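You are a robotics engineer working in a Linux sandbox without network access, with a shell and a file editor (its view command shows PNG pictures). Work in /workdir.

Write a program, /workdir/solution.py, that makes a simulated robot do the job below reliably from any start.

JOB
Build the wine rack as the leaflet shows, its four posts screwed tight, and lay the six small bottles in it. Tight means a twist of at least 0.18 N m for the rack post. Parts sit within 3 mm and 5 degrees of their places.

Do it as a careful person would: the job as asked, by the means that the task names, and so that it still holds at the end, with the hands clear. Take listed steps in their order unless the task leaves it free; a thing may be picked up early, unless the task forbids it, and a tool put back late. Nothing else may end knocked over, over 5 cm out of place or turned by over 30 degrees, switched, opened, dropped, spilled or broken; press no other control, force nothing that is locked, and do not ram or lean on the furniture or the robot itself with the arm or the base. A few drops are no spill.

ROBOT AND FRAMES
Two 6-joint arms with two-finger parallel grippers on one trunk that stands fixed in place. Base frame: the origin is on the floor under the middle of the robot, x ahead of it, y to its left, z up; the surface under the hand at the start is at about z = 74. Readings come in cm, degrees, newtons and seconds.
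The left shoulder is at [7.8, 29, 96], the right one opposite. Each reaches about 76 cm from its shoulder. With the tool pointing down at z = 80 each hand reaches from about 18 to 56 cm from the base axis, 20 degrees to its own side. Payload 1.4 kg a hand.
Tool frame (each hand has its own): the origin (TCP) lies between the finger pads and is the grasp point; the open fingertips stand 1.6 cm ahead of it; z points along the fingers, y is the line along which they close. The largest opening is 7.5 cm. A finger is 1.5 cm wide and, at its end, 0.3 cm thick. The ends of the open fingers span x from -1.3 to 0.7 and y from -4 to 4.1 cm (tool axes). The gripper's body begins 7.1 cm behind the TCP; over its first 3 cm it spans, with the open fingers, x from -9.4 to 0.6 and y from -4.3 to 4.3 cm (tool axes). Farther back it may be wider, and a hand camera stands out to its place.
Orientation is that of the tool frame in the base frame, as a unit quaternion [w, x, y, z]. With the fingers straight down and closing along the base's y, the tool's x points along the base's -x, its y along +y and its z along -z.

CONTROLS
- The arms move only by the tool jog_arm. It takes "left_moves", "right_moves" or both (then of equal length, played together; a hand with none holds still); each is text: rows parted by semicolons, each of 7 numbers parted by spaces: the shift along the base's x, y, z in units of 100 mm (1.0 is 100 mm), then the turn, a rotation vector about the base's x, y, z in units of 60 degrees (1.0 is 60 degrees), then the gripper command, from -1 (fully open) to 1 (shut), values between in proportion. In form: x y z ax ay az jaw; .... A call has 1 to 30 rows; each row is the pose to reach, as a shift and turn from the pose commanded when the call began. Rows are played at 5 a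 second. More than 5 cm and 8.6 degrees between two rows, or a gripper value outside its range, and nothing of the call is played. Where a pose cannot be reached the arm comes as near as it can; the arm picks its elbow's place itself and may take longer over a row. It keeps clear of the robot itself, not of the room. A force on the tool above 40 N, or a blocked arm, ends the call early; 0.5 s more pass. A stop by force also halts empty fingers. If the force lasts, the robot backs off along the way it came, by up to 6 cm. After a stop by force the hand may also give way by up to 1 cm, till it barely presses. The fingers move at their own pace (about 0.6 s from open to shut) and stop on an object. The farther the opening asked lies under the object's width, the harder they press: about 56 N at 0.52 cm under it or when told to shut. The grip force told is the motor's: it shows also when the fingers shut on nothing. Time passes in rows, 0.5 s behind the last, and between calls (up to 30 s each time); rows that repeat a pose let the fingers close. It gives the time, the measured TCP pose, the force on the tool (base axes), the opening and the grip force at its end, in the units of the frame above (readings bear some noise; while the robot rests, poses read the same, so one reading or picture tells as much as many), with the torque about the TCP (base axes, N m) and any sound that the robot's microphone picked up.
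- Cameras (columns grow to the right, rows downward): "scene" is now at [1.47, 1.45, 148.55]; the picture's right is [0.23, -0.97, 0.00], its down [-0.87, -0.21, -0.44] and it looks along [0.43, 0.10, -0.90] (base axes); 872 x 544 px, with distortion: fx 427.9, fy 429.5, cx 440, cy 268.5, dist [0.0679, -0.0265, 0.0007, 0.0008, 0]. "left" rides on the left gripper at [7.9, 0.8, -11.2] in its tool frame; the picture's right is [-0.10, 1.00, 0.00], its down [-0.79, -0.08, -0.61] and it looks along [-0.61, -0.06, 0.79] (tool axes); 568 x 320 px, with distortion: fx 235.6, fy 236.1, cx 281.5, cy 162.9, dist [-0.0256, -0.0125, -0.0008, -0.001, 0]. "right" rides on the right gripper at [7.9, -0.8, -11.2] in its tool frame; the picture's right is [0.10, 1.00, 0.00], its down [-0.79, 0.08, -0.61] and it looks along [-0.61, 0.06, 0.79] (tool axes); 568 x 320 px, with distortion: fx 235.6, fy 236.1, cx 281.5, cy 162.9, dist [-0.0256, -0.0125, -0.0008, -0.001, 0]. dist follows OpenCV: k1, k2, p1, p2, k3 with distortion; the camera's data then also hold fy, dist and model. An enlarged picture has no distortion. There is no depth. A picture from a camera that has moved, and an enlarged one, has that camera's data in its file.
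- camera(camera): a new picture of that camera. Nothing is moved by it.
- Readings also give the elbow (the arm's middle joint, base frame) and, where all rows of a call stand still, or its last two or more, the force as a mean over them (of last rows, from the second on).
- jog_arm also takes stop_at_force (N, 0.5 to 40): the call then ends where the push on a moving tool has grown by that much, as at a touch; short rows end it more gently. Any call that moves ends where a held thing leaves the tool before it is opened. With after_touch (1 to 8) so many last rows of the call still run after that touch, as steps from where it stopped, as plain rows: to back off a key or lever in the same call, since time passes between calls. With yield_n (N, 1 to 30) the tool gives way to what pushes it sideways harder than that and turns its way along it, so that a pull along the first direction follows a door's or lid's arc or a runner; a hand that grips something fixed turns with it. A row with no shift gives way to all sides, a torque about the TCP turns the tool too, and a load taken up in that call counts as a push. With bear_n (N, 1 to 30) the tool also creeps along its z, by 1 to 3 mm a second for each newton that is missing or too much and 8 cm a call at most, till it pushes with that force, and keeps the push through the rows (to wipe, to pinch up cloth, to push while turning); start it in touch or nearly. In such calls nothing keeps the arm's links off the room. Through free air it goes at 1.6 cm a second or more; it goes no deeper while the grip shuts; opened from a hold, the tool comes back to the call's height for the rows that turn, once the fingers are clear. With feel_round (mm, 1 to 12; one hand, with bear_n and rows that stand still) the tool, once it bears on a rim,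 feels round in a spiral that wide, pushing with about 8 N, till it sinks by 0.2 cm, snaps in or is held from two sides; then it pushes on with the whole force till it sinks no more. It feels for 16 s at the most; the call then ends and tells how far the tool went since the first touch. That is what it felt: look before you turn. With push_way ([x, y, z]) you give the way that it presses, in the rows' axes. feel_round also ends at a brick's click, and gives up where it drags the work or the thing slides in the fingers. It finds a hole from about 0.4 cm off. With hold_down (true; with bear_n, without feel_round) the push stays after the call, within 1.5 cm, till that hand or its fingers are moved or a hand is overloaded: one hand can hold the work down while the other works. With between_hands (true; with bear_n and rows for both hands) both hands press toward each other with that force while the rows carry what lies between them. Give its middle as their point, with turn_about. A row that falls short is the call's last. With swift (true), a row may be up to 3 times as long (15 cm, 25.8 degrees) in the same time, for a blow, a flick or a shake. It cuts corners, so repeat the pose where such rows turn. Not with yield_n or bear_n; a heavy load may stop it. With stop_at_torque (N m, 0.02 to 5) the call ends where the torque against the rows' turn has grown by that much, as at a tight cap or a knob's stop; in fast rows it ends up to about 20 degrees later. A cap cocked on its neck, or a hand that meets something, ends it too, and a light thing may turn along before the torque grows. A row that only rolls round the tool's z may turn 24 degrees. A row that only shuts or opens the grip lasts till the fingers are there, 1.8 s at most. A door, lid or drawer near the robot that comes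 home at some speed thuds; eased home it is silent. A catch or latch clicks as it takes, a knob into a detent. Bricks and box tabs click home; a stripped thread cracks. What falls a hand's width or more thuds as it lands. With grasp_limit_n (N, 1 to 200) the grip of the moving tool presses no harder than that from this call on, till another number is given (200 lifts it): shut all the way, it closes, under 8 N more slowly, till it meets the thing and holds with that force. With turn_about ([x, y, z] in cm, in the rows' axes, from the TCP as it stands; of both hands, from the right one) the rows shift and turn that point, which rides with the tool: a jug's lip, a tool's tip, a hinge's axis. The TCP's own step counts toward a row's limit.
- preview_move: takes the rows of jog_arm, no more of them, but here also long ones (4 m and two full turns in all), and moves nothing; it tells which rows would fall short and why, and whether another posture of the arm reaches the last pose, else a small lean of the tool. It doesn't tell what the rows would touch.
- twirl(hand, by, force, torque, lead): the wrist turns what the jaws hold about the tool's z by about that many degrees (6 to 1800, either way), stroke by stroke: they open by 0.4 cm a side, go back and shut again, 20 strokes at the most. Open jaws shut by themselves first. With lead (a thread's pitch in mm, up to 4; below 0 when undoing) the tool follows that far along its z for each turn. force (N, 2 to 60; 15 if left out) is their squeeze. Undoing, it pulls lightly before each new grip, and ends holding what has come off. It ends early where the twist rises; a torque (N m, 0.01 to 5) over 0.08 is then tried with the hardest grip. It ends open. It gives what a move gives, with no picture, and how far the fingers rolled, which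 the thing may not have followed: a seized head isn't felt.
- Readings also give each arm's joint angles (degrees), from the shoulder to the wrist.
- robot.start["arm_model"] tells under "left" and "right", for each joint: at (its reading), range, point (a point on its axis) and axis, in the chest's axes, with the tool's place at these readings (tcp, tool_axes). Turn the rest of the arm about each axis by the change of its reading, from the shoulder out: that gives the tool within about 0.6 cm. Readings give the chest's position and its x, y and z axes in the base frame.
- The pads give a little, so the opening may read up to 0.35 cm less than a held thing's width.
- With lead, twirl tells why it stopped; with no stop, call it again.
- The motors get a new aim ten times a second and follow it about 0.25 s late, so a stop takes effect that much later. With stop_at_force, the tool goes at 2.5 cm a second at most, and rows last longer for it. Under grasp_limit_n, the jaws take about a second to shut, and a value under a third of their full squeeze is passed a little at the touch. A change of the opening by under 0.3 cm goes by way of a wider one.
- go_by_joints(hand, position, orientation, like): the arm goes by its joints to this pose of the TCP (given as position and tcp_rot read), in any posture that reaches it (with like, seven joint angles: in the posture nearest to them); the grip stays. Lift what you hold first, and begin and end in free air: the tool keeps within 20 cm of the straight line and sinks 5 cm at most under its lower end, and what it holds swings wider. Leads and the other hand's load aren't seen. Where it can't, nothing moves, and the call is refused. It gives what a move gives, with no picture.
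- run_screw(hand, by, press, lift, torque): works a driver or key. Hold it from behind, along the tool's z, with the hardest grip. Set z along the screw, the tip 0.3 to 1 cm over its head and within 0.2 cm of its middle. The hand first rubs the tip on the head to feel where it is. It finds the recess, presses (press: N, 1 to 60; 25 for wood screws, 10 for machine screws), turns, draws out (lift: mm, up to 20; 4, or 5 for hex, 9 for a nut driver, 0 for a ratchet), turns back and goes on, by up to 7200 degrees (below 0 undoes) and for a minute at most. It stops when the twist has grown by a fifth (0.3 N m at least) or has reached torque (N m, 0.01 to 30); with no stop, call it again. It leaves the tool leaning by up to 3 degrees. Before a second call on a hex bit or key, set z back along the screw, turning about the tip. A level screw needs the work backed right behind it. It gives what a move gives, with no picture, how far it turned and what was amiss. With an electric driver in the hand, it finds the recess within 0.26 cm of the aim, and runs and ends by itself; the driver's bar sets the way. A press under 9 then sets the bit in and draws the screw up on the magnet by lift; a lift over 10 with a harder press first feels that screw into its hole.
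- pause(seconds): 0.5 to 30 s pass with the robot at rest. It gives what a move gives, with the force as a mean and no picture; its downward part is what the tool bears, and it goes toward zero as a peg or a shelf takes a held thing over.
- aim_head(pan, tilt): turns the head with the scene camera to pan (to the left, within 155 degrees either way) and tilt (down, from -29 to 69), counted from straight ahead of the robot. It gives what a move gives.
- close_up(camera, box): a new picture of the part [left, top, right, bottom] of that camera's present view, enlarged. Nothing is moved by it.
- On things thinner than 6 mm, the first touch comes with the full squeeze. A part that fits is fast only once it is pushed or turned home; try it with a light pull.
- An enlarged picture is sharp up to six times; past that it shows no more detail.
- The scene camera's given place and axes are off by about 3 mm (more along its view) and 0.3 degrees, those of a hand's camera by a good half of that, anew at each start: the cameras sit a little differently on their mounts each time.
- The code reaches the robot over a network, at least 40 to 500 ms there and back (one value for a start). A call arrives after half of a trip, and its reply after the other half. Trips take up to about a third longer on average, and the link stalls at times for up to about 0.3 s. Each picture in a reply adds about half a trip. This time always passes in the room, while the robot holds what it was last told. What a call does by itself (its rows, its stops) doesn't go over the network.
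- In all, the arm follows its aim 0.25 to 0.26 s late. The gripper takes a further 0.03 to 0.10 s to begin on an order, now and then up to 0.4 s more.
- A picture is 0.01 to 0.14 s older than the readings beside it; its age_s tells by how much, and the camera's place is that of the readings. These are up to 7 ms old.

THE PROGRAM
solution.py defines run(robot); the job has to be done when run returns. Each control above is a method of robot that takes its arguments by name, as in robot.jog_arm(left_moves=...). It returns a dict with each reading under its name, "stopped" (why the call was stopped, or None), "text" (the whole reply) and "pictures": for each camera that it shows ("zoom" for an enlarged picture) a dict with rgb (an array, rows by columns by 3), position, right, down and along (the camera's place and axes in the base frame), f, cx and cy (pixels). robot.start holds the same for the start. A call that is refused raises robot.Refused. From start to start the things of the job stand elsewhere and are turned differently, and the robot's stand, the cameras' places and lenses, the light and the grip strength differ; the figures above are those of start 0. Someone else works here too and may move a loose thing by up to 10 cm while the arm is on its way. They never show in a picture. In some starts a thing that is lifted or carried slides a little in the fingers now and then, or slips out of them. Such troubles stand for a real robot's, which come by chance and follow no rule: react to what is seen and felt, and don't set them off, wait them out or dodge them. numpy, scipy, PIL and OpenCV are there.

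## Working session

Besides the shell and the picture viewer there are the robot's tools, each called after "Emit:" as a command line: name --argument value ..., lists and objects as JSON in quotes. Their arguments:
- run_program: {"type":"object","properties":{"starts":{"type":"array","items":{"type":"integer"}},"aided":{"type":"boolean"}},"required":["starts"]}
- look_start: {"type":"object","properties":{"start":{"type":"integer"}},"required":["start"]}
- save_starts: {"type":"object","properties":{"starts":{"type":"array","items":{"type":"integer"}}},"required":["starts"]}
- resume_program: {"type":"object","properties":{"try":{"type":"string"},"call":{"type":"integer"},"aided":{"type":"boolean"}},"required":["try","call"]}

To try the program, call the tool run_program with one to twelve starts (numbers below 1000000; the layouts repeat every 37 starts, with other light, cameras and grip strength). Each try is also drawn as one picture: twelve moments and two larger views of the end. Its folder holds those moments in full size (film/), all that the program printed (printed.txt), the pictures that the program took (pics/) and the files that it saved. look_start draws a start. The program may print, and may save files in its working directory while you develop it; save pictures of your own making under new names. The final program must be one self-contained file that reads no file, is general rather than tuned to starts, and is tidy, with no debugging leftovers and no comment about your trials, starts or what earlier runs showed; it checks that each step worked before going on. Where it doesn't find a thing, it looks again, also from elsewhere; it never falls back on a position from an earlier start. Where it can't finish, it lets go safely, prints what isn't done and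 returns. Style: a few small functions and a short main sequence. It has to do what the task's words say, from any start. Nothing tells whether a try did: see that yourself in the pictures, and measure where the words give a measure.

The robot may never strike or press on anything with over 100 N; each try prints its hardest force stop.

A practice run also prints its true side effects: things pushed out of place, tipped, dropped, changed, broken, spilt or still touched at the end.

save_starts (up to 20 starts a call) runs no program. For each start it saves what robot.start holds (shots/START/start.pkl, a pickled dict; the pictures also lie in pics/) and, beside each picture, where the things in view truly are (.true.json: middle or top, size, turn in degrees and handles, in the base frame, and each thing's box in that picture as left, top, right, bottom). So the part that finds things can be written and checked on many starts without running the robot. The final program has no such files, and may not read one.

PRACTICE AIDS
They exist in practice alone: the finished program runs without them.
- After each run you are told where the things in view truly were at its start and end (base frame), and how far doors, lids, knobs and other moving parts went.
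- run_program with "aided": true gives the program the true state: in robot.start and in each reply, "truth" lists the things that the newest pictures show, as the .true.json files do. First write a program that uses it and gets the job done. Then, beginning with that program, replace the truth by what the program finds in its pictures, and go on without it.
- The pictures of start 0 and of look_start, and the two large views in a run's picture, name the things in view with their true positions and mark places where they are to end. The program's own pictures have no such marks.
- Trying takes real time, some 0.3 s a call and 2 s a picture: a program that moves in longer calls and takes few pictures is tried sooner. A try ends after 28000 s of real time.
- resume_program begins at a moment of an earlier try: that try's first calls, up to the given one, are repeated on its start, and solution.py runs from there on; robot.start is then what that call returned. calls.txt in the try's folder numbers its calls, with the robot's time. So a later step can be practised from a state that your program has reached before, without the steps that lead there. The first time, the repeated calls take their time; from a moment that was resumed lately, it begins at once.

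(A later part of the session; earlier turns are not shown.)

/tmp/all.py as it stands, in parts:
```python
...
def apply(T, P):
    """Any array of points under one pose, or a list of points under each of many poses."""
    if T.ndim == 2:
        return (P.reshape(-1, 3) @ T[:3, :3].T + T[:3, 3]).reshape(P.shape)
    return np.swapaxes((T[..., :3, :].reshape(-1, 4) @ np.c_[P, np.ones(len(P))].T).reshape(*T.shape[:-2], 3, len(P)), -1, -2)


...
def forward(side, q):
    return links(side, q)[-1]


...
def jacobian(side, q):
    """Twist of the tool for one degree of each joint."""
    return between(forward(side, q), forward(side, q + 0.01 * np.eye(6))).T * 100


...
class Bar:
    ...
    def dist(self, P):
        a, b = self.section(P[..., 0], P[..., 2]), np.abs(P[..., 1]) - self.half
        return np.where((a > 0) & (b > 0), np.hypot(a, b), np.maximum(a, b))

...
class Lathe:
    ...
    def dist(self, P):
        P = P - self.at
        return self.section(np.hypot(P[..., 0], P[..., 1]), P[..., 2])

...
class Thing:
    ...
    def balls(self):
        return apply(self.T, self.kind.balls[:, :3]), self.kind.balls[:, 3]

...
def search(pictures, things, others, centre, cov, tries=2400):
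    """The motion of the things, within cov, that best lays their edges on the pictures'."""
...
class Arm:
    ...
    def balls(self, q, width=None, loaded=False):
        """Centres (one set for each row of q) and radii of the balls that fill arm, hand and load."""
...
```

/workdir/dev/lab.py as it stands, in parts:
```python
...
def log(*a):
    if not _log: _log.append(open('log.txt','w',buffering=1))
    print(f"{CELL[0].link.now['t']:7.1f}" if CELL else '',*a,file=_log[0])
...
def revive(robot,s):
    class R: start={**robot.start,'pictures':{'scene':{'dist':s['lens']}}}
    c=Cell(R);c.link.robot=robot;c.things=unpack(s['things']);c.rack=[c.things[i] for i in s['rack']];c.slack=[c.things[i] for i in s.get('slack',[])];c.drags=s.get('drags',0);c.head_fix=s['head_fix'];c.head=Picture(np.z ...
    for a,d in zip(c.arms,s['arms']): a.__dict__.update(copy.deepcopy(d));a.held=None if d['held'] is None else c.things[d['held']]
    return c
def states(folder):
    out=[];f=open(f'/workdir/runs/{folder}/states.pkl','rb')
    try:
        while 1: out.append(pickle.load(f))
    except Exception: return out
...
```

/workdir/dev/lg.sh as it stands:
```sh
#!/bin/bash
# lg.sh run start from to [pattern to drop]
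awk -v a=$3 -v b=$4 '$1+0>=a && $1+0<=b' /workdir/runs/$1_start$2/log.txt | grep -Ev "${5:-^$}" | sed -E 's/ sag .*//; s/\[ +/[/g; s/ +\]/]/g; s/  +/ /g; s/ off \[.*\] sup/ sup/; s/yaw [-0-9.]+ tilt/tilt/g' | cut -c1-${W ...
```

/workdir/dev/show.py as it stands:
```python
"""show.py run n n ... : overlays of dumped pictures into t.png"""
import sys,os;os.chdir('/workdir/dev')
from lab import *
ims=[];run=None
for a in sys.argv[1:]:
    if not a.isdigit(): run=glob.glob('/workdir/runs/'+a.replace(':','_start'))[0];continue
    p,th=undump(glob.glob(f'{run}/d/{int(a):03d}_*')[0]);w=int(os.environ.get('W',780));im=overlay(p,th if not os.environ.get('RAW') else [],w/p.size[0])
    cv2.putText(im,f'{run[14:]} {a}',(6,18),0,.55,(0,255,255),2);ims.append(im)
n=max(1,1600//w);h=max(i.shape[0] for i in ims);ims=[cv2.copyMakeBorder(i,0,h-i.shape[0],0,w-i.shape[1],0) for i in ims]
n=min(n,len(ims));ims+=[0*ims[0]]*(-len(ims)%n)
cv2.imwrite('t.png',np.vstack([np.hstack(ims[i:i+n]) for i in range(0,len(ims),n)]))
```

```bash
cd /workdir; dev/lg.sh 025 51 1822 1900 "views|>>" | cut -c1-150 | head -40; python3 dev/show.py 025:51 $(awk '$1>1830 && $1<1876 && $2=="look"{print $4}' runs/025_start51/log.txt | head -6)
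```

```text
 1822.9 move l 8 [38.69 -3.35 94.82] err [0.21 -0.24 0.41 -1.27 0.3 0.33] dq [-0.35 0.58 -1.76 0.58 -1.17 0.16]
 1822.9 look l 602 ok moved [-0.24 -0.15 0.16 0.03 0.01 -0.13] sup 0.72 940
 1822.9 track 603 base(35,-12,76.1) 15 [0.04 0.01 -0. -0. -0. -0.19] 0.75 779
 1822.9 track 604 605 bottle(36,-5,88.3) 1 [-0.16 0.01 -0.17 0.18 1.51 -0.2] 0.84 140
 1822.9 FINISH bottle(36,-5,88.2) miss [-0. -0.22 0. -0. -0.22 0.] true-model [0.12 0.16 -0.08] tilt 90 | base true-model [-0.06 0.11 0.01] tilt 0
 1822.9 PICK call 1079 r bottle(66,-52,76.5) g11 cost 12.0 -> [51. -30.28 76.5] [] true-model [-0.08 0.38 0.27] tilt 88
 1838.5 move l 1 [-12.07 55.8 105.45] err [0.19 -0.14 0.5 1.49 0.4 -0.08] dq [-0.16 -1.58 0.72 -0.6 -0.57 -0.1]
 1847.0 move r 1 [56.33 -51.56 94.96] err [0.02 0.4 0.56 -0.59 -0.38 1.17] dq [0.43 -1.03 0.71 -0.09 -0.03 -0.85]
 1847.0 look r 606 ok moved [-0.38 -0.06 0.67 -0.06 0.65 -0.53] sup 0.75 194
 1847.0 track 607 bottle(66,-52,76.5) 1 [0.02 -0.07 -0.15 0.14 -0.97 0.59] 0.78 77
 1850.3 move r 1 [56.43 -51.97 82.2] err [0.2 0.07 -0.04 -0.21 0.06 0.22] dq [0.22 0.41 -0.67 0.25 0.19 -0.11]
 1850.3 look r 608 ok moved [-0.08 0.1 0.11 0.1 0.36 0.25] sup 0.83 154
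 1850.3 track 609 bottle(66,-52,76.6) 1 [0.2 -0. -0.11 -1. -1.36 -0.22] 0.74 82
 1852.7 move r 4 [58.06 -52.35 79.99] err [0.04 -0.4 0.48 -0.5 -0.15 0.14] dq [-0.27 -0.18 -0.72 0.69 0.12 -0.57]
 1852.7 look r 610 ok moved [-0.1 -0.29 -0.15 0.45 0.45 -0.07] sup 0.82 128
 1852.7 track 611 bottle(66,-52,76.7) 1 [0.1 -0.01 -0.03 -0.74 -0.24 0.13] 0.69 78
 1855.4 move r 2 [58.99 -52.02 78.97] err [0.3 -0.08 0.36 -0.38 -0.63 0.39] dq [0.04 -0.12 -0.37 -0.17 -0.11 -0.35]
 1856.5 move r 1 [58.58 -51.86 78.5] err [-0.1 0.08 -0.1 -0.07 0.13 0.25] dq [0.04 -0.12 0.43 -0.17 -0.01 -0.25]
 1858.0 move r 3 [60.01 -52.03 76.38] err [-0.23 -0.05 0.1 0.12 0.31 0.48] dq [-0.19 -0.25 0.12 0.59 -0.34 -0.59]
 1859.2 move r 1 [60.12 -52.07 76.33] err [-0.12 -0.09 0.05 -0.15 0.17 0.12] dq [-0.09 -0.15 0.12 0.19 0.06 -0.29]
 1861.1 shut 4.92
 1863.4 move r 6 [59.19 -51.61 78.22] err [-1.23 0.65 -3.25 1.88 4.22 0.02] dq [0.1 3.35 -0.55 1.8 0. 0.1]
 1863.4 track 612 bottle(65,-51,77.9) 1 [0.17 0.14 1.01 0.11 6.73 -0.61] 0.60 48
 1863.4 track 613 bottle(64,-51,77.9) 1 [-0.46 0.04 1.48 -1.42 9.98 0.16] 0.87 54
 1863.4 track 614 bottle(65,-51,78.1) 1 [-0.16 0.09 1.09 0.49 6.27 0.08] 0.54 46
 1863.4 picked 4.95 grip [-0.11 0.03 -1.49 0.39 10.58 -0.44]
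 1872.0 move r 7 [50.92 -26.61 79.71] err [-0.12 -0.65 -1.23 -2.75 0.32 1.57] dq [0.15 1.53 -0.69 0.28 2.87 -1.55]
 1872.0 look r 615 FAILED moved [0. 0. 0. 0. 0. 0.] sup 0.15 426
 1872.0 track 616 bottle(51,-22,80.0) 1 [0. 0. 0. 0. 0. 0.] 0.28 18
 1872.0 track 617 bottle(51,-22,80.0) 1 [0. 0. 0. 0. 0. 0.] 0.52 23
 1872.0 track 618 bottle(51,-22,80.0) 1 [0. 0. 0. 0. 0. 0.] 0.38 58
 1875.6 move r 2 [50.81 -26.32 77.69] err [-0.23 -0.36 -0.25 -1.17 0.17 1.16] dq [-0.05 0.35 -0.4 1.07 1.27 -1.45]
 1877.0 move r 2 [50.92 -26.11 76.71] err [-0.12 -0.15 -0.03 -0.44 -0.37 0.71] dq [-0.05 -0.24 0.4 0.06 0.47 -0.95]
 1878.5 move r 3 [51.11 -25.93 76.06] err [0.08 0.02 0.47 0.22 -0.69 0.51] dq [-0.05 -0.65 0.15 0.33 -0.23 -0.75]
 1883.5 move r 8 [51.27 -30.6 81.22] err [0.17 -0.17 -0.22 -0.44 -1.12 1.56] dq [-0.05 0.37 -0.32 0.06 0.49 -2.02]
 1883.5 look r 619 ok moved [0.21 -0.01 -0.33 0.47 -0.39 -0.23] sup 0.66 680
 1883.5 track 620 bottle(51,-20,76.5) 1 [0.26 0.58 -0.22 0.24 0.04 3.46] 0.59 66
 1883.5 PICK call 1107 r bottle(51,-20,76.5) g6 cost 3.4 -> [43.42 -20.84 88.04] FINAL [] true-model [0.52 -0.33 -0.] tilt 93
 1894.2 move r 7 [51.31 -22. 91.58] err [0.58 0.18 0.09 0.24 -2.74 0.41] dq [0.15 -1.56 2.57 -3.75 -0.03 -0.26]
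 1894.2 resync right [0.43 -0.96 -3.01 3.2 1.05 4.47]
```

View /workdir/dev/t.png

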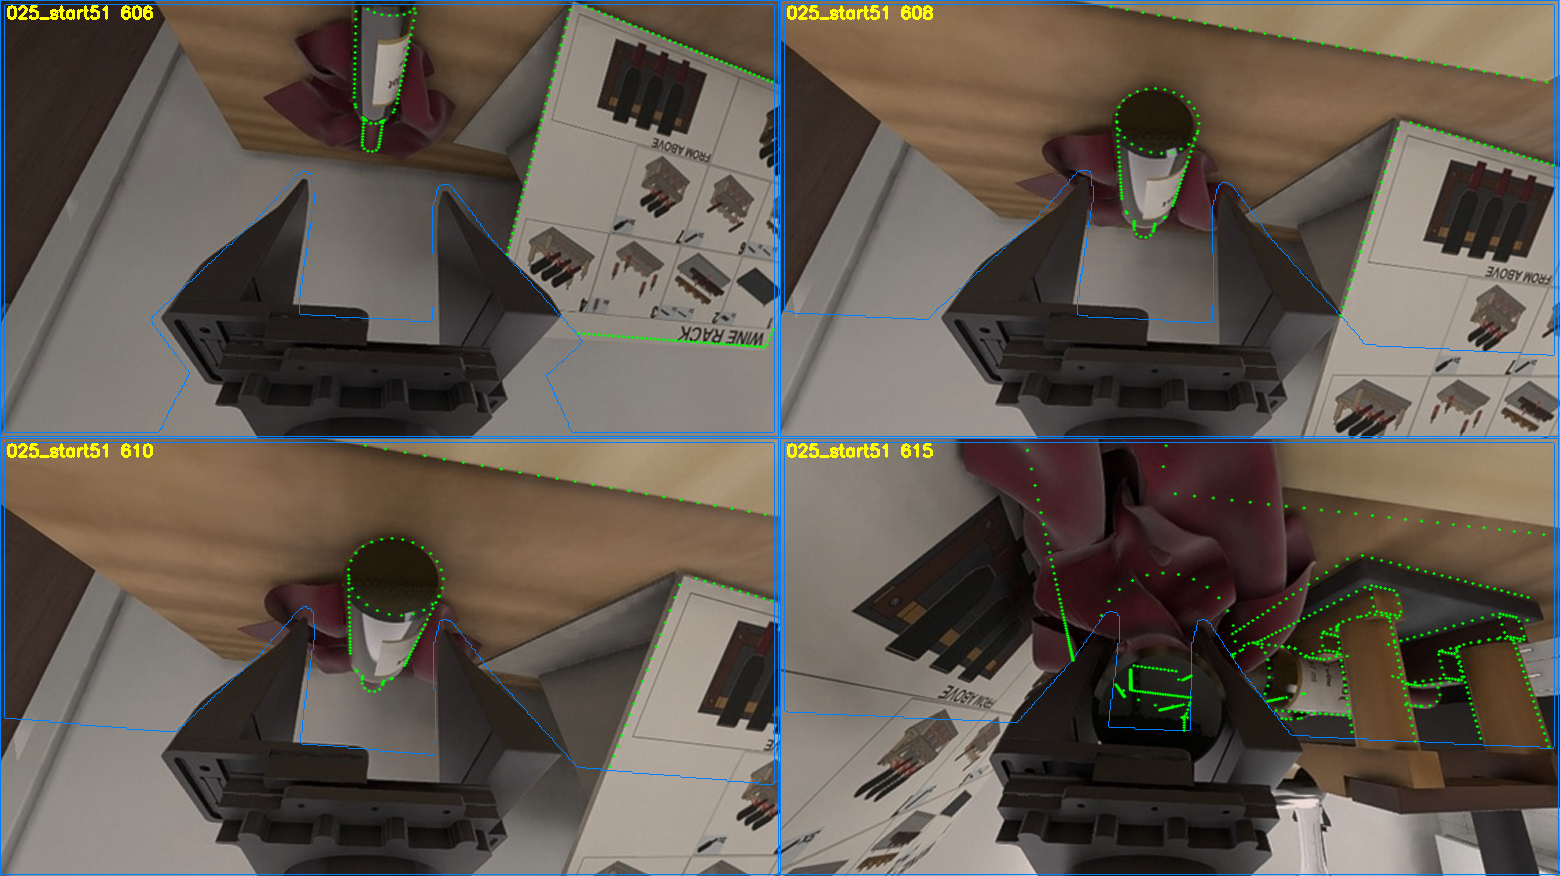

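View /workdir/runs/025_start51/film.png

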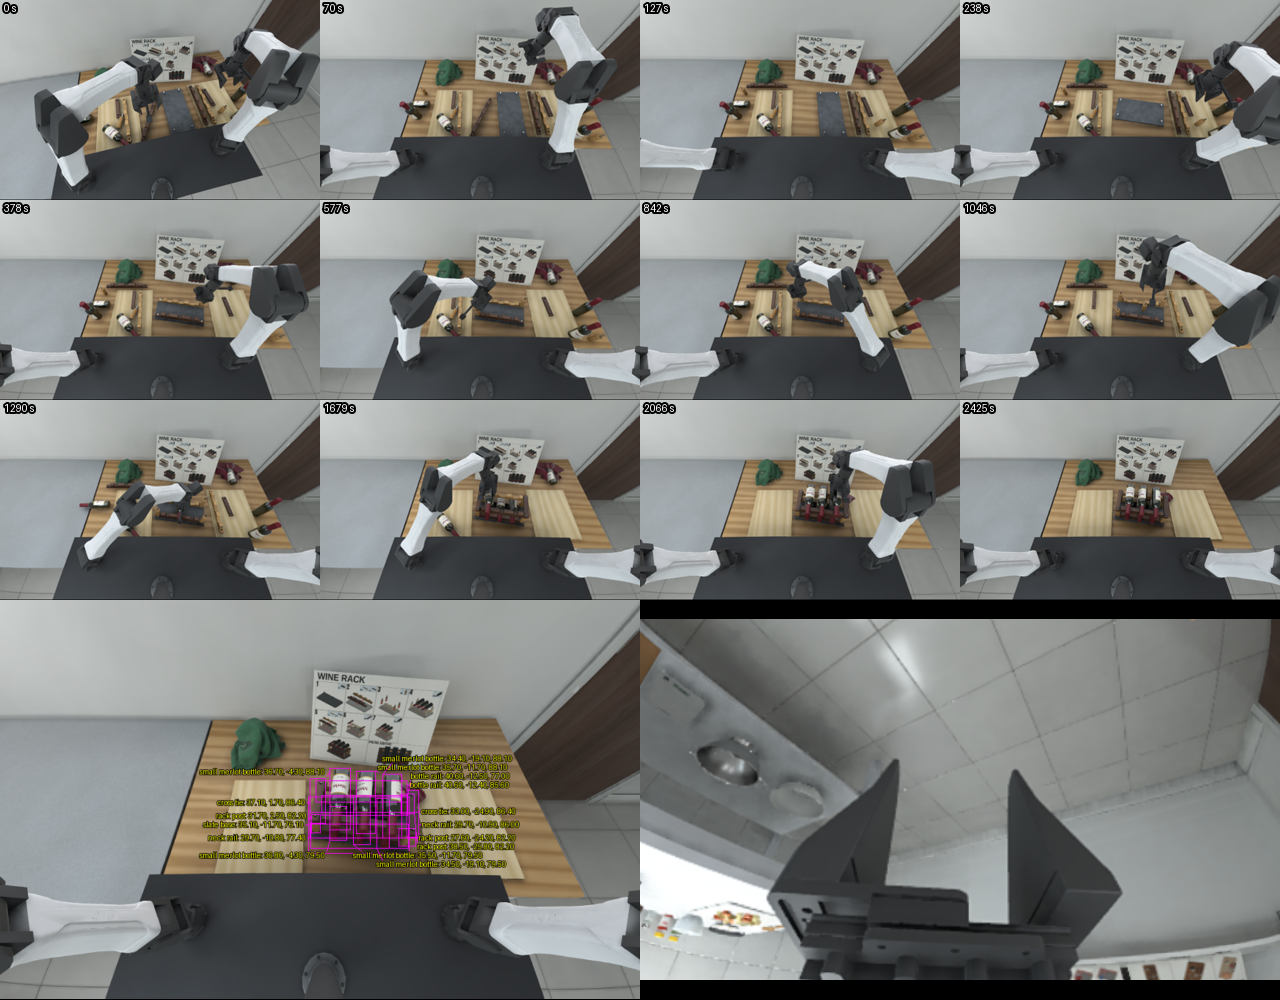

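```bash
cd /workdir; dev/lg.sh 025 40 2266 2330 "views|>>" | cut -c1-130 | grep -E "look|shut|track|picked" | head -20; RAW=1 python3 dev/show.py 025:51 612 616 025:40 $(awk '$1>2280 && $1<2316 && ($2=="look"){print $4} $1>2295 && $1<2310 && $2=="track"{x=$3} END{print x}' runs/025_start40/log.txt | tail -4)
```

```text
 2266.6 look r 825 ok moved [0.11 -0.06 -0.17 -0. -0.07 -0.02] sup 0.73 852
 2266.6 track 826 base(41,-10,76.1) 15 [-0.01 0.01 -0. 0. -0. -0.12] 0.73 628
 2266.6 track 827 828 bottle(39,-18,88.0) 1 [0.03 -0.04 -0.19 0.55 0.23 -0.21] 0.80 85
 2275.1 look r 829 ok moved [-0.79 0.1 0.37 -0.61 -0.28 -1.35] sup 0.82 173
 2275.1 track 830 bottle(66,-51,76.5) 1 [-0.3 0.07 -0.1 -0.23 -1.28 -0.34] 0.70 76
 2278.0 look r 831 ok moved [0.8 -0.08 -1.07 0.37 -1.59 -0.2] sup 0.76 139
 2278.0 track 832 bottle(66,-51,76.4) 1 [0.48 0.03 -0.23 -0.04 -0.81 0.27] 0.72 80
 2280.8 look r 833 ok moved [0.08 0.05 0.09 -0.02 -0.1 0.08] sup 0.79 128
 2280.8 track 834 bottle(66,-51,76.4) 1 [0.11 -0.04 -0.07 0.09 -0.16 0.48] 0.77 78
 2288.4 shut 4.85
 2290.4 track 835 bottle(65,-51,77.6) 1 [-0.09 -0.08 -0. 0.11 -0.41 0.11] 0.88 43
 2290.4 picked 4.85 grip [0.26 -0.08 0.04 -0.45 -0.19 0.12]
 2295.0 look r 836 ok moved [0.88 -0.54 0.14 0.26 -0.98 1.27] sup 0.56 271
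 2295.0 track 837 bottle(43,-49,81.3) 1 [-0.02 -0.02 -0.06 -0.19 0.1 0.34] 0.84 44
 2305.5 look r 838 ok moved [-0.22 0.3 -0.47 0.85 0.1 -0.41] sup 0.54 414
 2305.5 track 839 bottle(42,-49,77.6) 1 [-0.38 -0.65 -0.17 1.05 0.17 -0.63] 0.73 82
 2314.5 look r 840 FAILED moved [0. 0. 0. 0. 0. 0.] sup 0.31 127
 2314.5 track 841 bottle(42,-48,77.4) 1 [-0.8 0.73 -0.24 0.27 -1.22 -0.7] 0.75 51
 2317.8 look r 842 ok moved [-0.64 -0.2 -0.1 -2. -1.54 -0.39] sup 0.65 149
 2317.8 track 843 bottle(42,-48,77.4) 1 [-0.01 -0.09 -0.08 0.04 0.17 0.08] 0.69 78
```

View /workdir/dev/t.png

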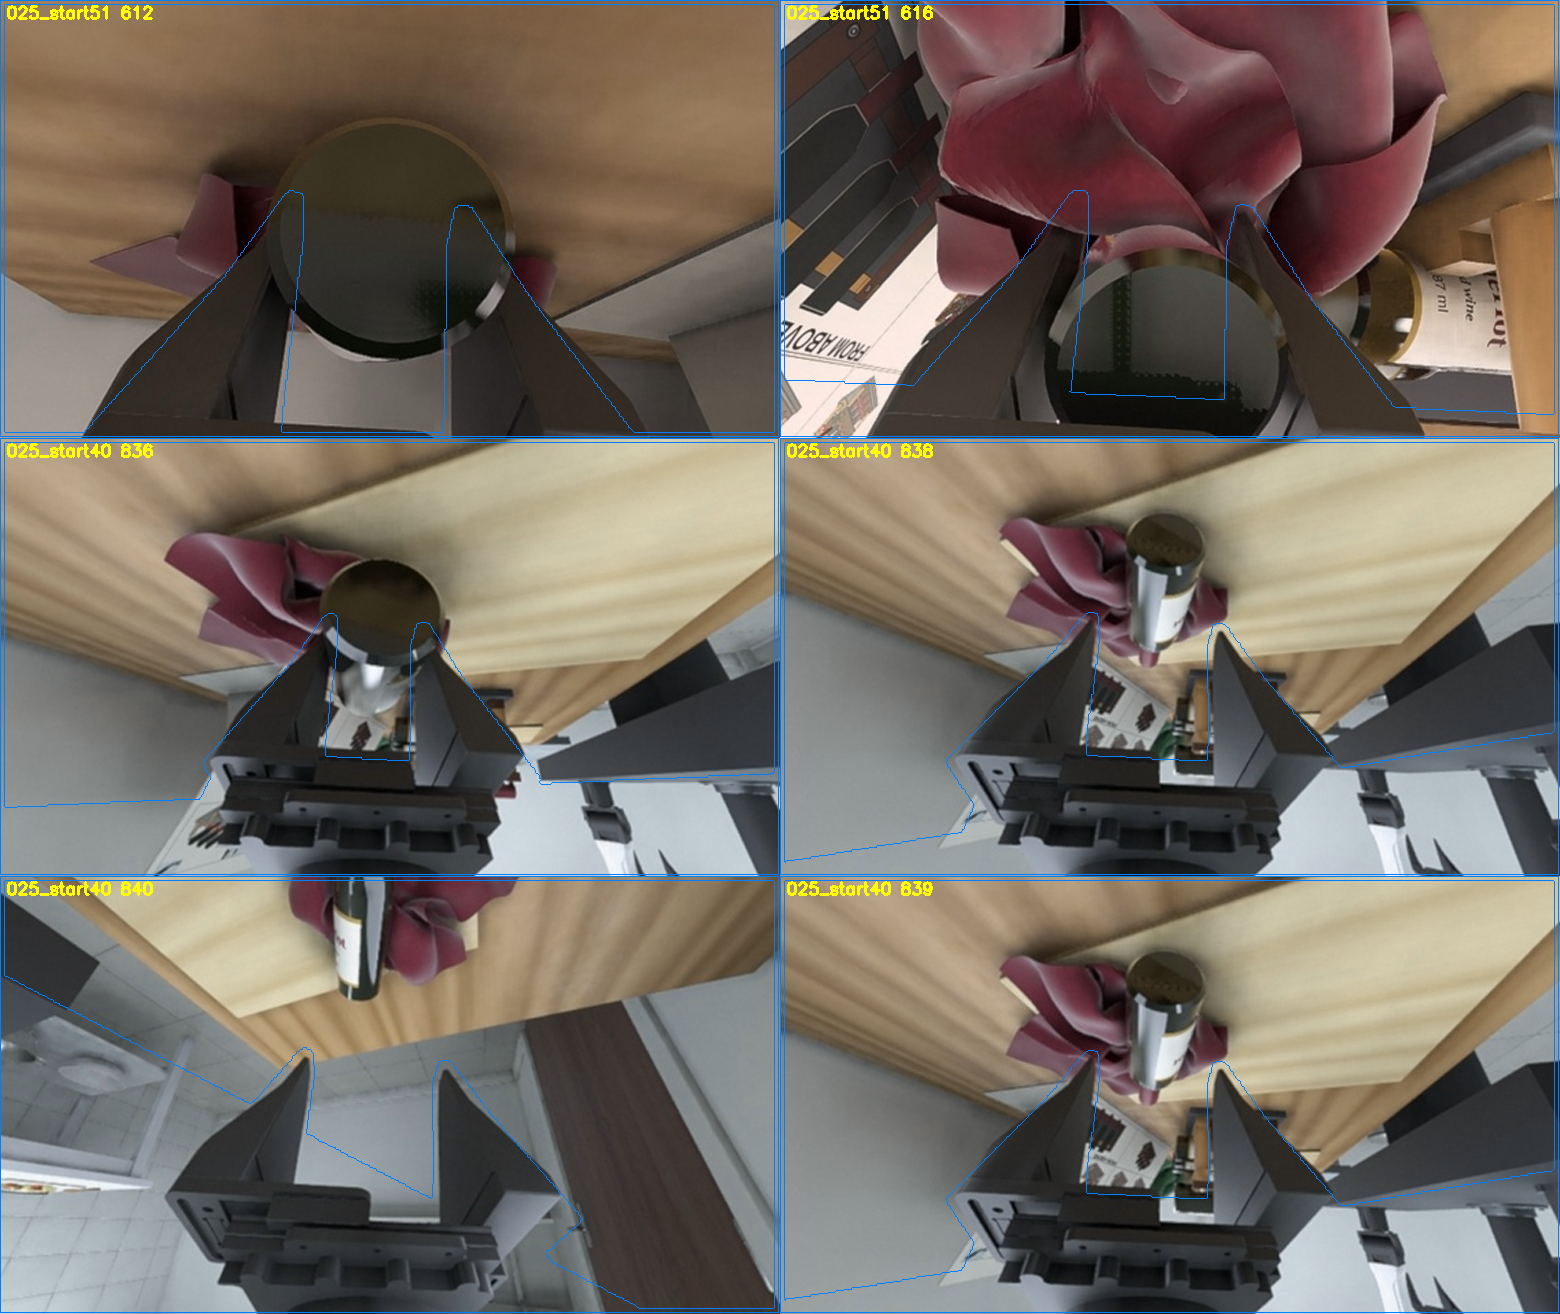

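```bash
cd /workdir; cat dev/t9.py | head -50; cat > dev/t26.py <<'P'
from lab import *
import re
for s in (37,38,40,44,45,47,48,51,52,53,54,55):
    L=open(f'/workdir/runs/025_start{s}/log.txt').read().split('\n');S=None
    for i,l in enumerate(L):
        if 'out of reach, approached' in l:
            S=S or states(f'025_start{s}');t=float(l.split()[0]);side=int('right hand' in l)
            e=min(S,key=lambda e:abs(e[0]-t))
            class R: start=e[2]
            c=revive(R,e[1]);arm=c.arms[side]
            g=[]
            for q in (arm.aim,arm.reading):
                old=arm.errors.copy();arm.errors[:]=0;C,r=arm.balls(q,arm.width);arm.errors=old
                d=np.array([f.dist(C,9.)-r for f in c.fixed]);a,b=np.unravel_index(d.argmin(),d.shape);g.append(f'{c.fixed[a].kind.name} ball{b}/{len(r)} {d.min():.1f}')
            print(s,t,re.search(r'\(row.*\)',l).group(0)[:90].replace("the arm would meet the robot's body",'BODY'),g,arm.aim.round(0))
P
cd dev; python3 t26.py | cut -c1-200 | awk '$1!=38 || NR%4==0'
```

```text
"""dry run of base dragging"""
from lab import *
for f in sys.argv[1:]:
    c=offline(f);c.rack=c.all(BASE);c.things=[t for t in c.things if t.kind is not LEAFLET];out=[];t0=time.process_time()
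    for n in range(16):
        out.append(f'({c.base.middle[0]:.0f},{c.base.middle[1]:.0f},{heading(c.base.T[:3,0]):.0f})')
        if base_is_placed(c): break
        for k,(stud,way,poses) in enumerate(drags(c)[:40]):
            s=drag_step(c,stud,way,poses)
            if s: break
        else: out.append('FAIL');break
        if s.blockers:
            s=step_aside(c,s.blockers[0]);out.append('!'+nm(s.thing));s.thing.T=s.goal;continue
        out.append(f'{k}{s.arm.name[0]}{norm(way):.0f}');c.base.T=poses[-1]
    print(f,building_site(c)[1,3].round(),*out,f'{time.process_time()-t0:.0f}s')
38 849.7 (row 4: BODY; short by 1.0 cm and 0.0 degrees) ['trunk ball11/118 -1.1', 'trunk ball12/118 -0.1'] [ 47.   7. 141.  30.  84.  42.]
38 876.4 (row 1: joint 4 at its end (1 is at the shoulder); short by 1.2 cm and 1.0 degrees) ['trunk ball0/118 3.0', 'neck ball117/118 2.8'] [ 47.  -8. 103.  87.  84.  44.]
38 910.4 (row 1: BODY; short by 2.7 cm and 2.0 degrees) ['trunk ball12/118 -1.4', 'trunk ball19/118 -0.4'] [ 49.   7. 142.  31.  87.  49.]
38 917.1 (row 11: BODY; short by 0.5 cm and 0.0 degrees) ['trunk ball12/118 -2.8', 'trunk ball12/118 0.4'] [ 49.  14. 147.  22.  86.  52.]
38 966.7 (row 2: BODY; short by 0.8 cm and 1.0 degrees) ['trunk ball11/118 -1.5', 'trunk ball12/118 0.1'] [ 49.   4. 140.  35.  86.  48.]
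38 998.6 (row 1: joint 4 at its end (1 is at the shoulder); short by 1.0 cm and 1.0 degrees) ['neck ball117/118 1.4', 'neck ball117/118 2.4'] [49. -0. 99. 88. 85. 48.]
38 1035.2 (row 1: BODY; short by 1.3 cm and 2.0 degrees) ['trunk ball11/118 -1.4', 'trunk ball27/118 0.1'] [ 50.   7. 141.  32.  86.  48.]
38 1039.3 (row 1: BODY; short by 1.5 cm and 1.0 degrees) ['trunk ball11/118 -3.0', 'trunk ball37/118 0.0'] [ 51.  15. 146.  22.  85.  49.]
38 1085.9 (row 1: BODY; short by 0.7 cm and 1.0 degrees) ['trunk ball11/118 -0.6', 'trunk ball11/118 0.1'] [ 48.   5. 139.  35.  86.  45.]
38 1091.6 (row 1: BODY; short by 2.6 cm and 2.0 degrees) ['trunk ball11/118 -2.3', 'trunk ball11/118 0.1'] [ 49.   9. 143.  30.  85.  44.]
38 1140.7 (row 5: BODY; short by 2.3 cm and 1.0 degrees) ['trunk ball11/118 -0.9', 'trunk ball12/118 0.1'] [ 49.   0. 135.  44.  87.  46.]
38 1152.6 (row 7: BODY; short by 0.4 cm and 0.0 degrees) ['trunk ball11/118 -1.7', 'trunk ball15/118 0.4'] [ 48.   8. 143.  30.  86.  46.]
38 1214.5 (row 1: BODY; short by 1.0 cm and 1.0 degrees) ['trunk ball83/118 -0.7', 'trunk ball59/118 -0.0'] [ 49.  11. 143.  24.  89.  45.]
40 1044.3 (row 3: BODY; short by 0.7 cm and 0.0 degrees) ['trunk ball12/118 -0.9', 'trunk ball12/118 0.2'] [ 57.  37. 114.  36.  81.  34.]
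40 1045.1 (row 1: BODY; short by 0.7 cm and 1.0 degrees) ['trunk ball12/118 -1.2', 'trunk ball12/118 0.3'] [ 57.  38. 115.  35.  81.  34.]
40 1046.0 (row 1: BODY; short by 0.7 cm and 1.0 degrees) ['trunk ball12/118 -1.5', 'trunk ball12/118 0.2'] [ 57.  39. 115.  34.  81.  34.]
40 1046.8 (row 1: BODY; short by 0.6 cm and 0.0 degrees) ['trunk ball12/118 -1.8', 'trunk ball12/118 0.2'] [ 58.  39. 116.  34.  82.  34.]
52 1297.6 (row 25: BODY; short by 2.0 cm and 7.0 degrees) ['trunk ball93/118 -1.7', 'trunk ball93/118 0.5'] [ 19.  13. 158.   8.  42. 117.]
52 1299.8 (row 1: BODY; short by 1.2 cm and 5.0 degrees) ['trunk ball93/118 -0.6', 'trunk ball93/118 0.4'] [ 16.  30. 160. -19.  31. 117.]
52 1300.8 (row 1: BODY; short by 1.3 cm and 5.0 degrees) ['trunk ball93/118 1.3', 'trunk ball93/118 0.4'] [ 15.  35. 157. -24.  31. 117.]
52 1301.8 (row 1: BODY; short by 1.5 cm and 4.0 degrees) ['trunk ball93/118 1.0', 'trunk ball93/118 0.4'] [ 15.  40. 157. -28.  31. 117.]
52 1302.8 (row 1: BODY; short by 1.4 cm and 5.0 degrees) ['trunk ball93/118 -2.2', 'trunk ball93/118 0.4'] [ 20.  15. 159.   6.  41. 116.]
52 1315.3 (row 1: joint 4 at its end (1 is at the shoulder); short by 1.0 cm and 1.0 degrees) ['trunk ball0/118 3.0', 'trunk ball0/118 3.0'] [-128.   14.   78.   87.   91.    1.]
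54 1213.2 (row 1: the arm can't take that pose from this posture; short by 0.0 cm and 3.0 degrees) ['trunk ball0/118 3.0', 'trunk ball0/118 3.0'] [ 36.  30. 111.  17. 110.  44.]
54 1364.7 (row 1: the arm can't take that pose from this posture; short by 0.0 cm and 3.0 degrees) ['trunk ball0/118 3.0', 'trunk ball0/118 3.0'] [ 59.  57.  63.  31. 118.  44.]
```

```bash
cd /workdir; for f in $(grep -l "held thing left" runs/0*/log.txt); do echo $f; awk '/PICK|DRAG/{p=$0} /shut/{s=$1} /TROUBLE.*held thing left/{print "   ",$1,"shut at",s,substr(p,1,70)}' $f; done; echo; for f in runs/02[25]_*/log.txt; do awk -v f=$f '/PICK/{p=$6" "$7} / picked /{gsub(/[\[\]]/," "); if ($5*$5+$7*$7>0.5 || $9*$9>25) print f,$1,p,$5,$7,$9}' $f; done | cut -c6- | head -30; grep -h "TROUBLE" runs/02[25]_*/log.txt | sed -E 's/^ *[0-9.]+ TROUBLE call [0-9]+ //' | cut -c1-70 | sort | uniq -c | sort -rn
```

```text
runs/019_start12/log.txt
runs/019_start5/log.txt
    993.1 shut at 985.0   759.5 PICK call 335 l post(37,38,79.0) g0 cost 1.2 -> [43.44  0.83 7
runs/021_start1/log.txt
runs/022_start39/log.txt
    180.4 shut at 175.4   158.0 DRAG call 71 [ 37.13 -10.37  76.13] 141.2 true-model [-0.33  0
    270.4 shut at 268.5   233.9 DRAG call 111 [33.27 -8.1  76.1 ] 107.6 true-model [-0.37  0.2
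    316.0 shut at 312.5   284.7 DRAG call 139 [33.31 -8.12 76.05] 107.5 true-model [-0.41  0.2
runs/022_start46/log.txt
    387.4 shut at 382.9   363.6 PICK call 170 l neck rail(40,23,76.6) g0 cost 0.7 -> [32.37  1
runs/022_start51/log.txt
    153.8 shut at 149.0   116.5 DRAG call 54 [ 34.18 -18.7   76.1 ] 0.3 true-model [ 0.02  0.2
runs/022_start62/log.txt
    752.9 shut at 750.2   732.4 PICK call 424 l neck rail(40,23,76.6) g0 cost 0.5 -> [35.87  3
runs/022_start68/log.txt
    1355.7 shut at 1351.3  1333.8 PICK call 633 r cross tie(37,-30,75.4) g7 cost 3.3 -> [ 39.92 
runs/024_start51/log.txt
    152.1 shut at 146.8   114.6 DRAG call 54 [ 34.18 -18.69  76.1 ] 0.3 true-model [ 0.02  0.1
    184.1 shut at 174.1   157.0 DRAG call 72 [ 33.88 -14.09  76.12] 18.8 true-model [ 0.02  0.
runs/025_start37/log.txt
    97.8 shut at 92.8    65.0 PICK call 28 l bottle rail(35,28,76.2) g0 cost 1.3 -> [46.07  
runs/025_start54/log.txt
    192.9 shut at 189.1   170.5 DRAG call 82 [33.24 -5.45 76.3 ] -119.6 true-model [ 0.36 -0.1

022_start37/log.txt 646.1 post(55,-24,79.0) g0 -0.81 0.26 2.7
022_start39/log.txt 2096.5 bottle(36,-13,89.9) g4 -0.29 1.29 0.37
022_start40/log.txt 501.4 post(37,41,79.1) g0 -0.09 1.07 -4.5
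022_start46/log.txt 385.1 neck rail(40,23,76.6) -0.15 2.85 -13.4
022_start50/log.txt 900.8 post(54,11,79.1) g0 -0.86 -0.34 -0.44
022_start63/log.txt 1479.8 bottle(52,47,84.2) g2 0.77 -1.26 -1.64
022_start68/log.txt 1353.6 cross tie(37,-30,75.4) 1.34 4.47 -2.84
025_start37/log.txt 1618.3 bottle rail(46,3,79.8) -1.91 0.35 19.6
025_start38/log.txt 1220.6 post(19,13,78.9) g1 0.04 1.84 0.5
025_start40/log.txt 1050.5 post(20,-4,75.3) g13 -0.25 1.98 -13.98
025_start44/log.txt 1545.9 bottle(29,37,84.1) g0 -2.14 2.08 0.7
025_start45/log.txt 1780.0 bottle(51,-14,82.4) g15 0.66 -0.7 0.41
025_start47/log.txt 1318.7 bottle(33,44,83.2) g4 0.1 0.74 2.62
025_start51/log.txt 529.2 post(49,40,79.0) g0 0.27 -0.67 -1.05
025_start51/log.txt 1863.4 bottle(66,-52,76.5) g11 -0.11 -1.49 10.58
025_start51/log.txt 2193.5 bottle(34,-19,88.1) g4 -0.17 -0.92 -2.62
025_start54/log.txt 1415.7 bottle rail(35,19,76.2) 0.63 0.36 0.93
     32 no way to move a post
     14 the post is not where it was
     13 the bottle does not sit in its place
     11 no way to move a neck rail
     11 no way to move a bottle
     10 no way to move a cross tie
      8 the fingers did not close on it
      7 the bottle is not where it was
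      7 the base is not where it was
      5 the bottle rail does not go on
      5 something has been moved
      4 the bottle does not lie well
      3 the bottle lies too far in or out
      3 no room to put the bottle down
      2 the post does not go on
      2 the bottle rail does not sit in the fingers as it should
      2 the bottle rail does not sit in its place
      2 the bottle does not sit in the fingers as it should
      1 the right arm was stopped: stopped in row 8 (right hand): the force on
      1 the right arm was stopped: stopped in row 8 (right hand): the arm was 
      1 the right arm was stopped: stopped in row 6 (right hand): the force on
      1 the right arm was stopped: stopped in row 4 (right hand): the force on
      1 the right arm was stopped: stopped in row 22 (right hand): the held th
      1 the right arm was stopped: stopped in row 21 (right hand): the held th
      1 the right arm was stopped: stopped in row 16 (right hand): the held th
      1 the right arm was stopped: stopped in row 1 (right hand): the held thi
      1 the right arm was stopped: stopped in row 1 (right hand): the force on
      1 the neck rail does not sit in its place
      1 the left arm was stopped: stopped in row 8 (left hand): the held thing
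      1 the left arm was stopped: stopped in row 7 (left hand): the held thing
      1 the left arm was stopped: stopped in row 6 (left hand): the held thing
      1 the left arm was stopped: stopped in row 14 (left hand): the held thin
      1 the left arm was stopped: stopped in row 1 (left hand): the held thing
      1 the cross tie is not where it was
      1 the bottle rail is not where it was
      1 no free way for the right arm
      1 a part has left its place
```

```bash
cd /workdir; cat > dev/t27.py <<'P'
from lab import *
from scipy.optimize import least_squares
rows=[]
for s in (38,44,47,48,54,55,51):
    last={}
    for t,sn,now in states(f'025_start{s}'):
        for a in sn['arms']:
            key=a['name']
            if key in last and np.abs(last[key]-a['aim']).max()<2: continue
            last[key]=a['aim'].copy()
            r=np.delete(now[f'{key}_joint angles'],2);J=jacobian(a['side'],r);T=forward(a['side'],r)
            held=sn['things'][a['held']][0] if a['held'] is not None else None
            com=apply(T@a['grip'],UP*7.0) if held=='bottle' else T[:3,3]
            dz=J[2]+np.cross(J[3:].T,com-T[:3,3])[:,2]
            rows.append((s,held=='bottle',held is None,*(a['aim']-r),*a['way'],*dz,T[2,3]))
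R=np.array(rows,float);print(len(R),R[:,1].sum())
R=R[(R[:,1]+R[:,2]>0)]
R=R[(R[:,1]==0)|(R[:,-1]>80.5)]
for j in range(6):
    y=R[:,3+j];A=np.c_[R[:,9+j],R[:,15+j]*R[:,1],R[:,15+j],np.ones(len(R))]
    f=least_squares(lambda x:A@x-y,np.zeros(4),loss='cauchy',f_scale=.4);res=A@f.x-y
    print(j+1,'lag,load,self,const',f.x,'mad',np.median(abs(res)).round(2),'bottle',np.median(abs(res[R[:,1]>0])).round(2),'lever',R[R[:,1]>0,15+j].mean().round(2),R[R[:,1]>0,15+j].std().round(2))
P
cd dev; python3 t27.py
```

```text
3730 551.0
1 lag,load,self,const [ 0.25 -0.74 -0.67  0.  ] mad 0.21 bottle 0.17 lever 0.0 0.0
2 lag,load,self,const [ 1.38  1.39 -0.75 -0.55] mad 0.37 bottle 0.33 lever -0.67 0.14
3 lag,load,self,const [ 0.97  1.17  0.28 -0.18] mad 0.48 bottle 0.48 lever -0.47 0.1
4 lag,load,self,const [ 1.22 11.11 -0.86 -0.02] mad 0.53 bottle 0.52 lever -0.07 0.08
5 lag,load,self,const [ 0.9  11.03  0.88  0.04] mad 0.4 bottle 0.49 lever 0.03 0.09
6 lag,load,self,const [ 0.86 -4.5   7.56  0.12] mad 1.2 bottle 0.97 lever 0.0 0.01
```

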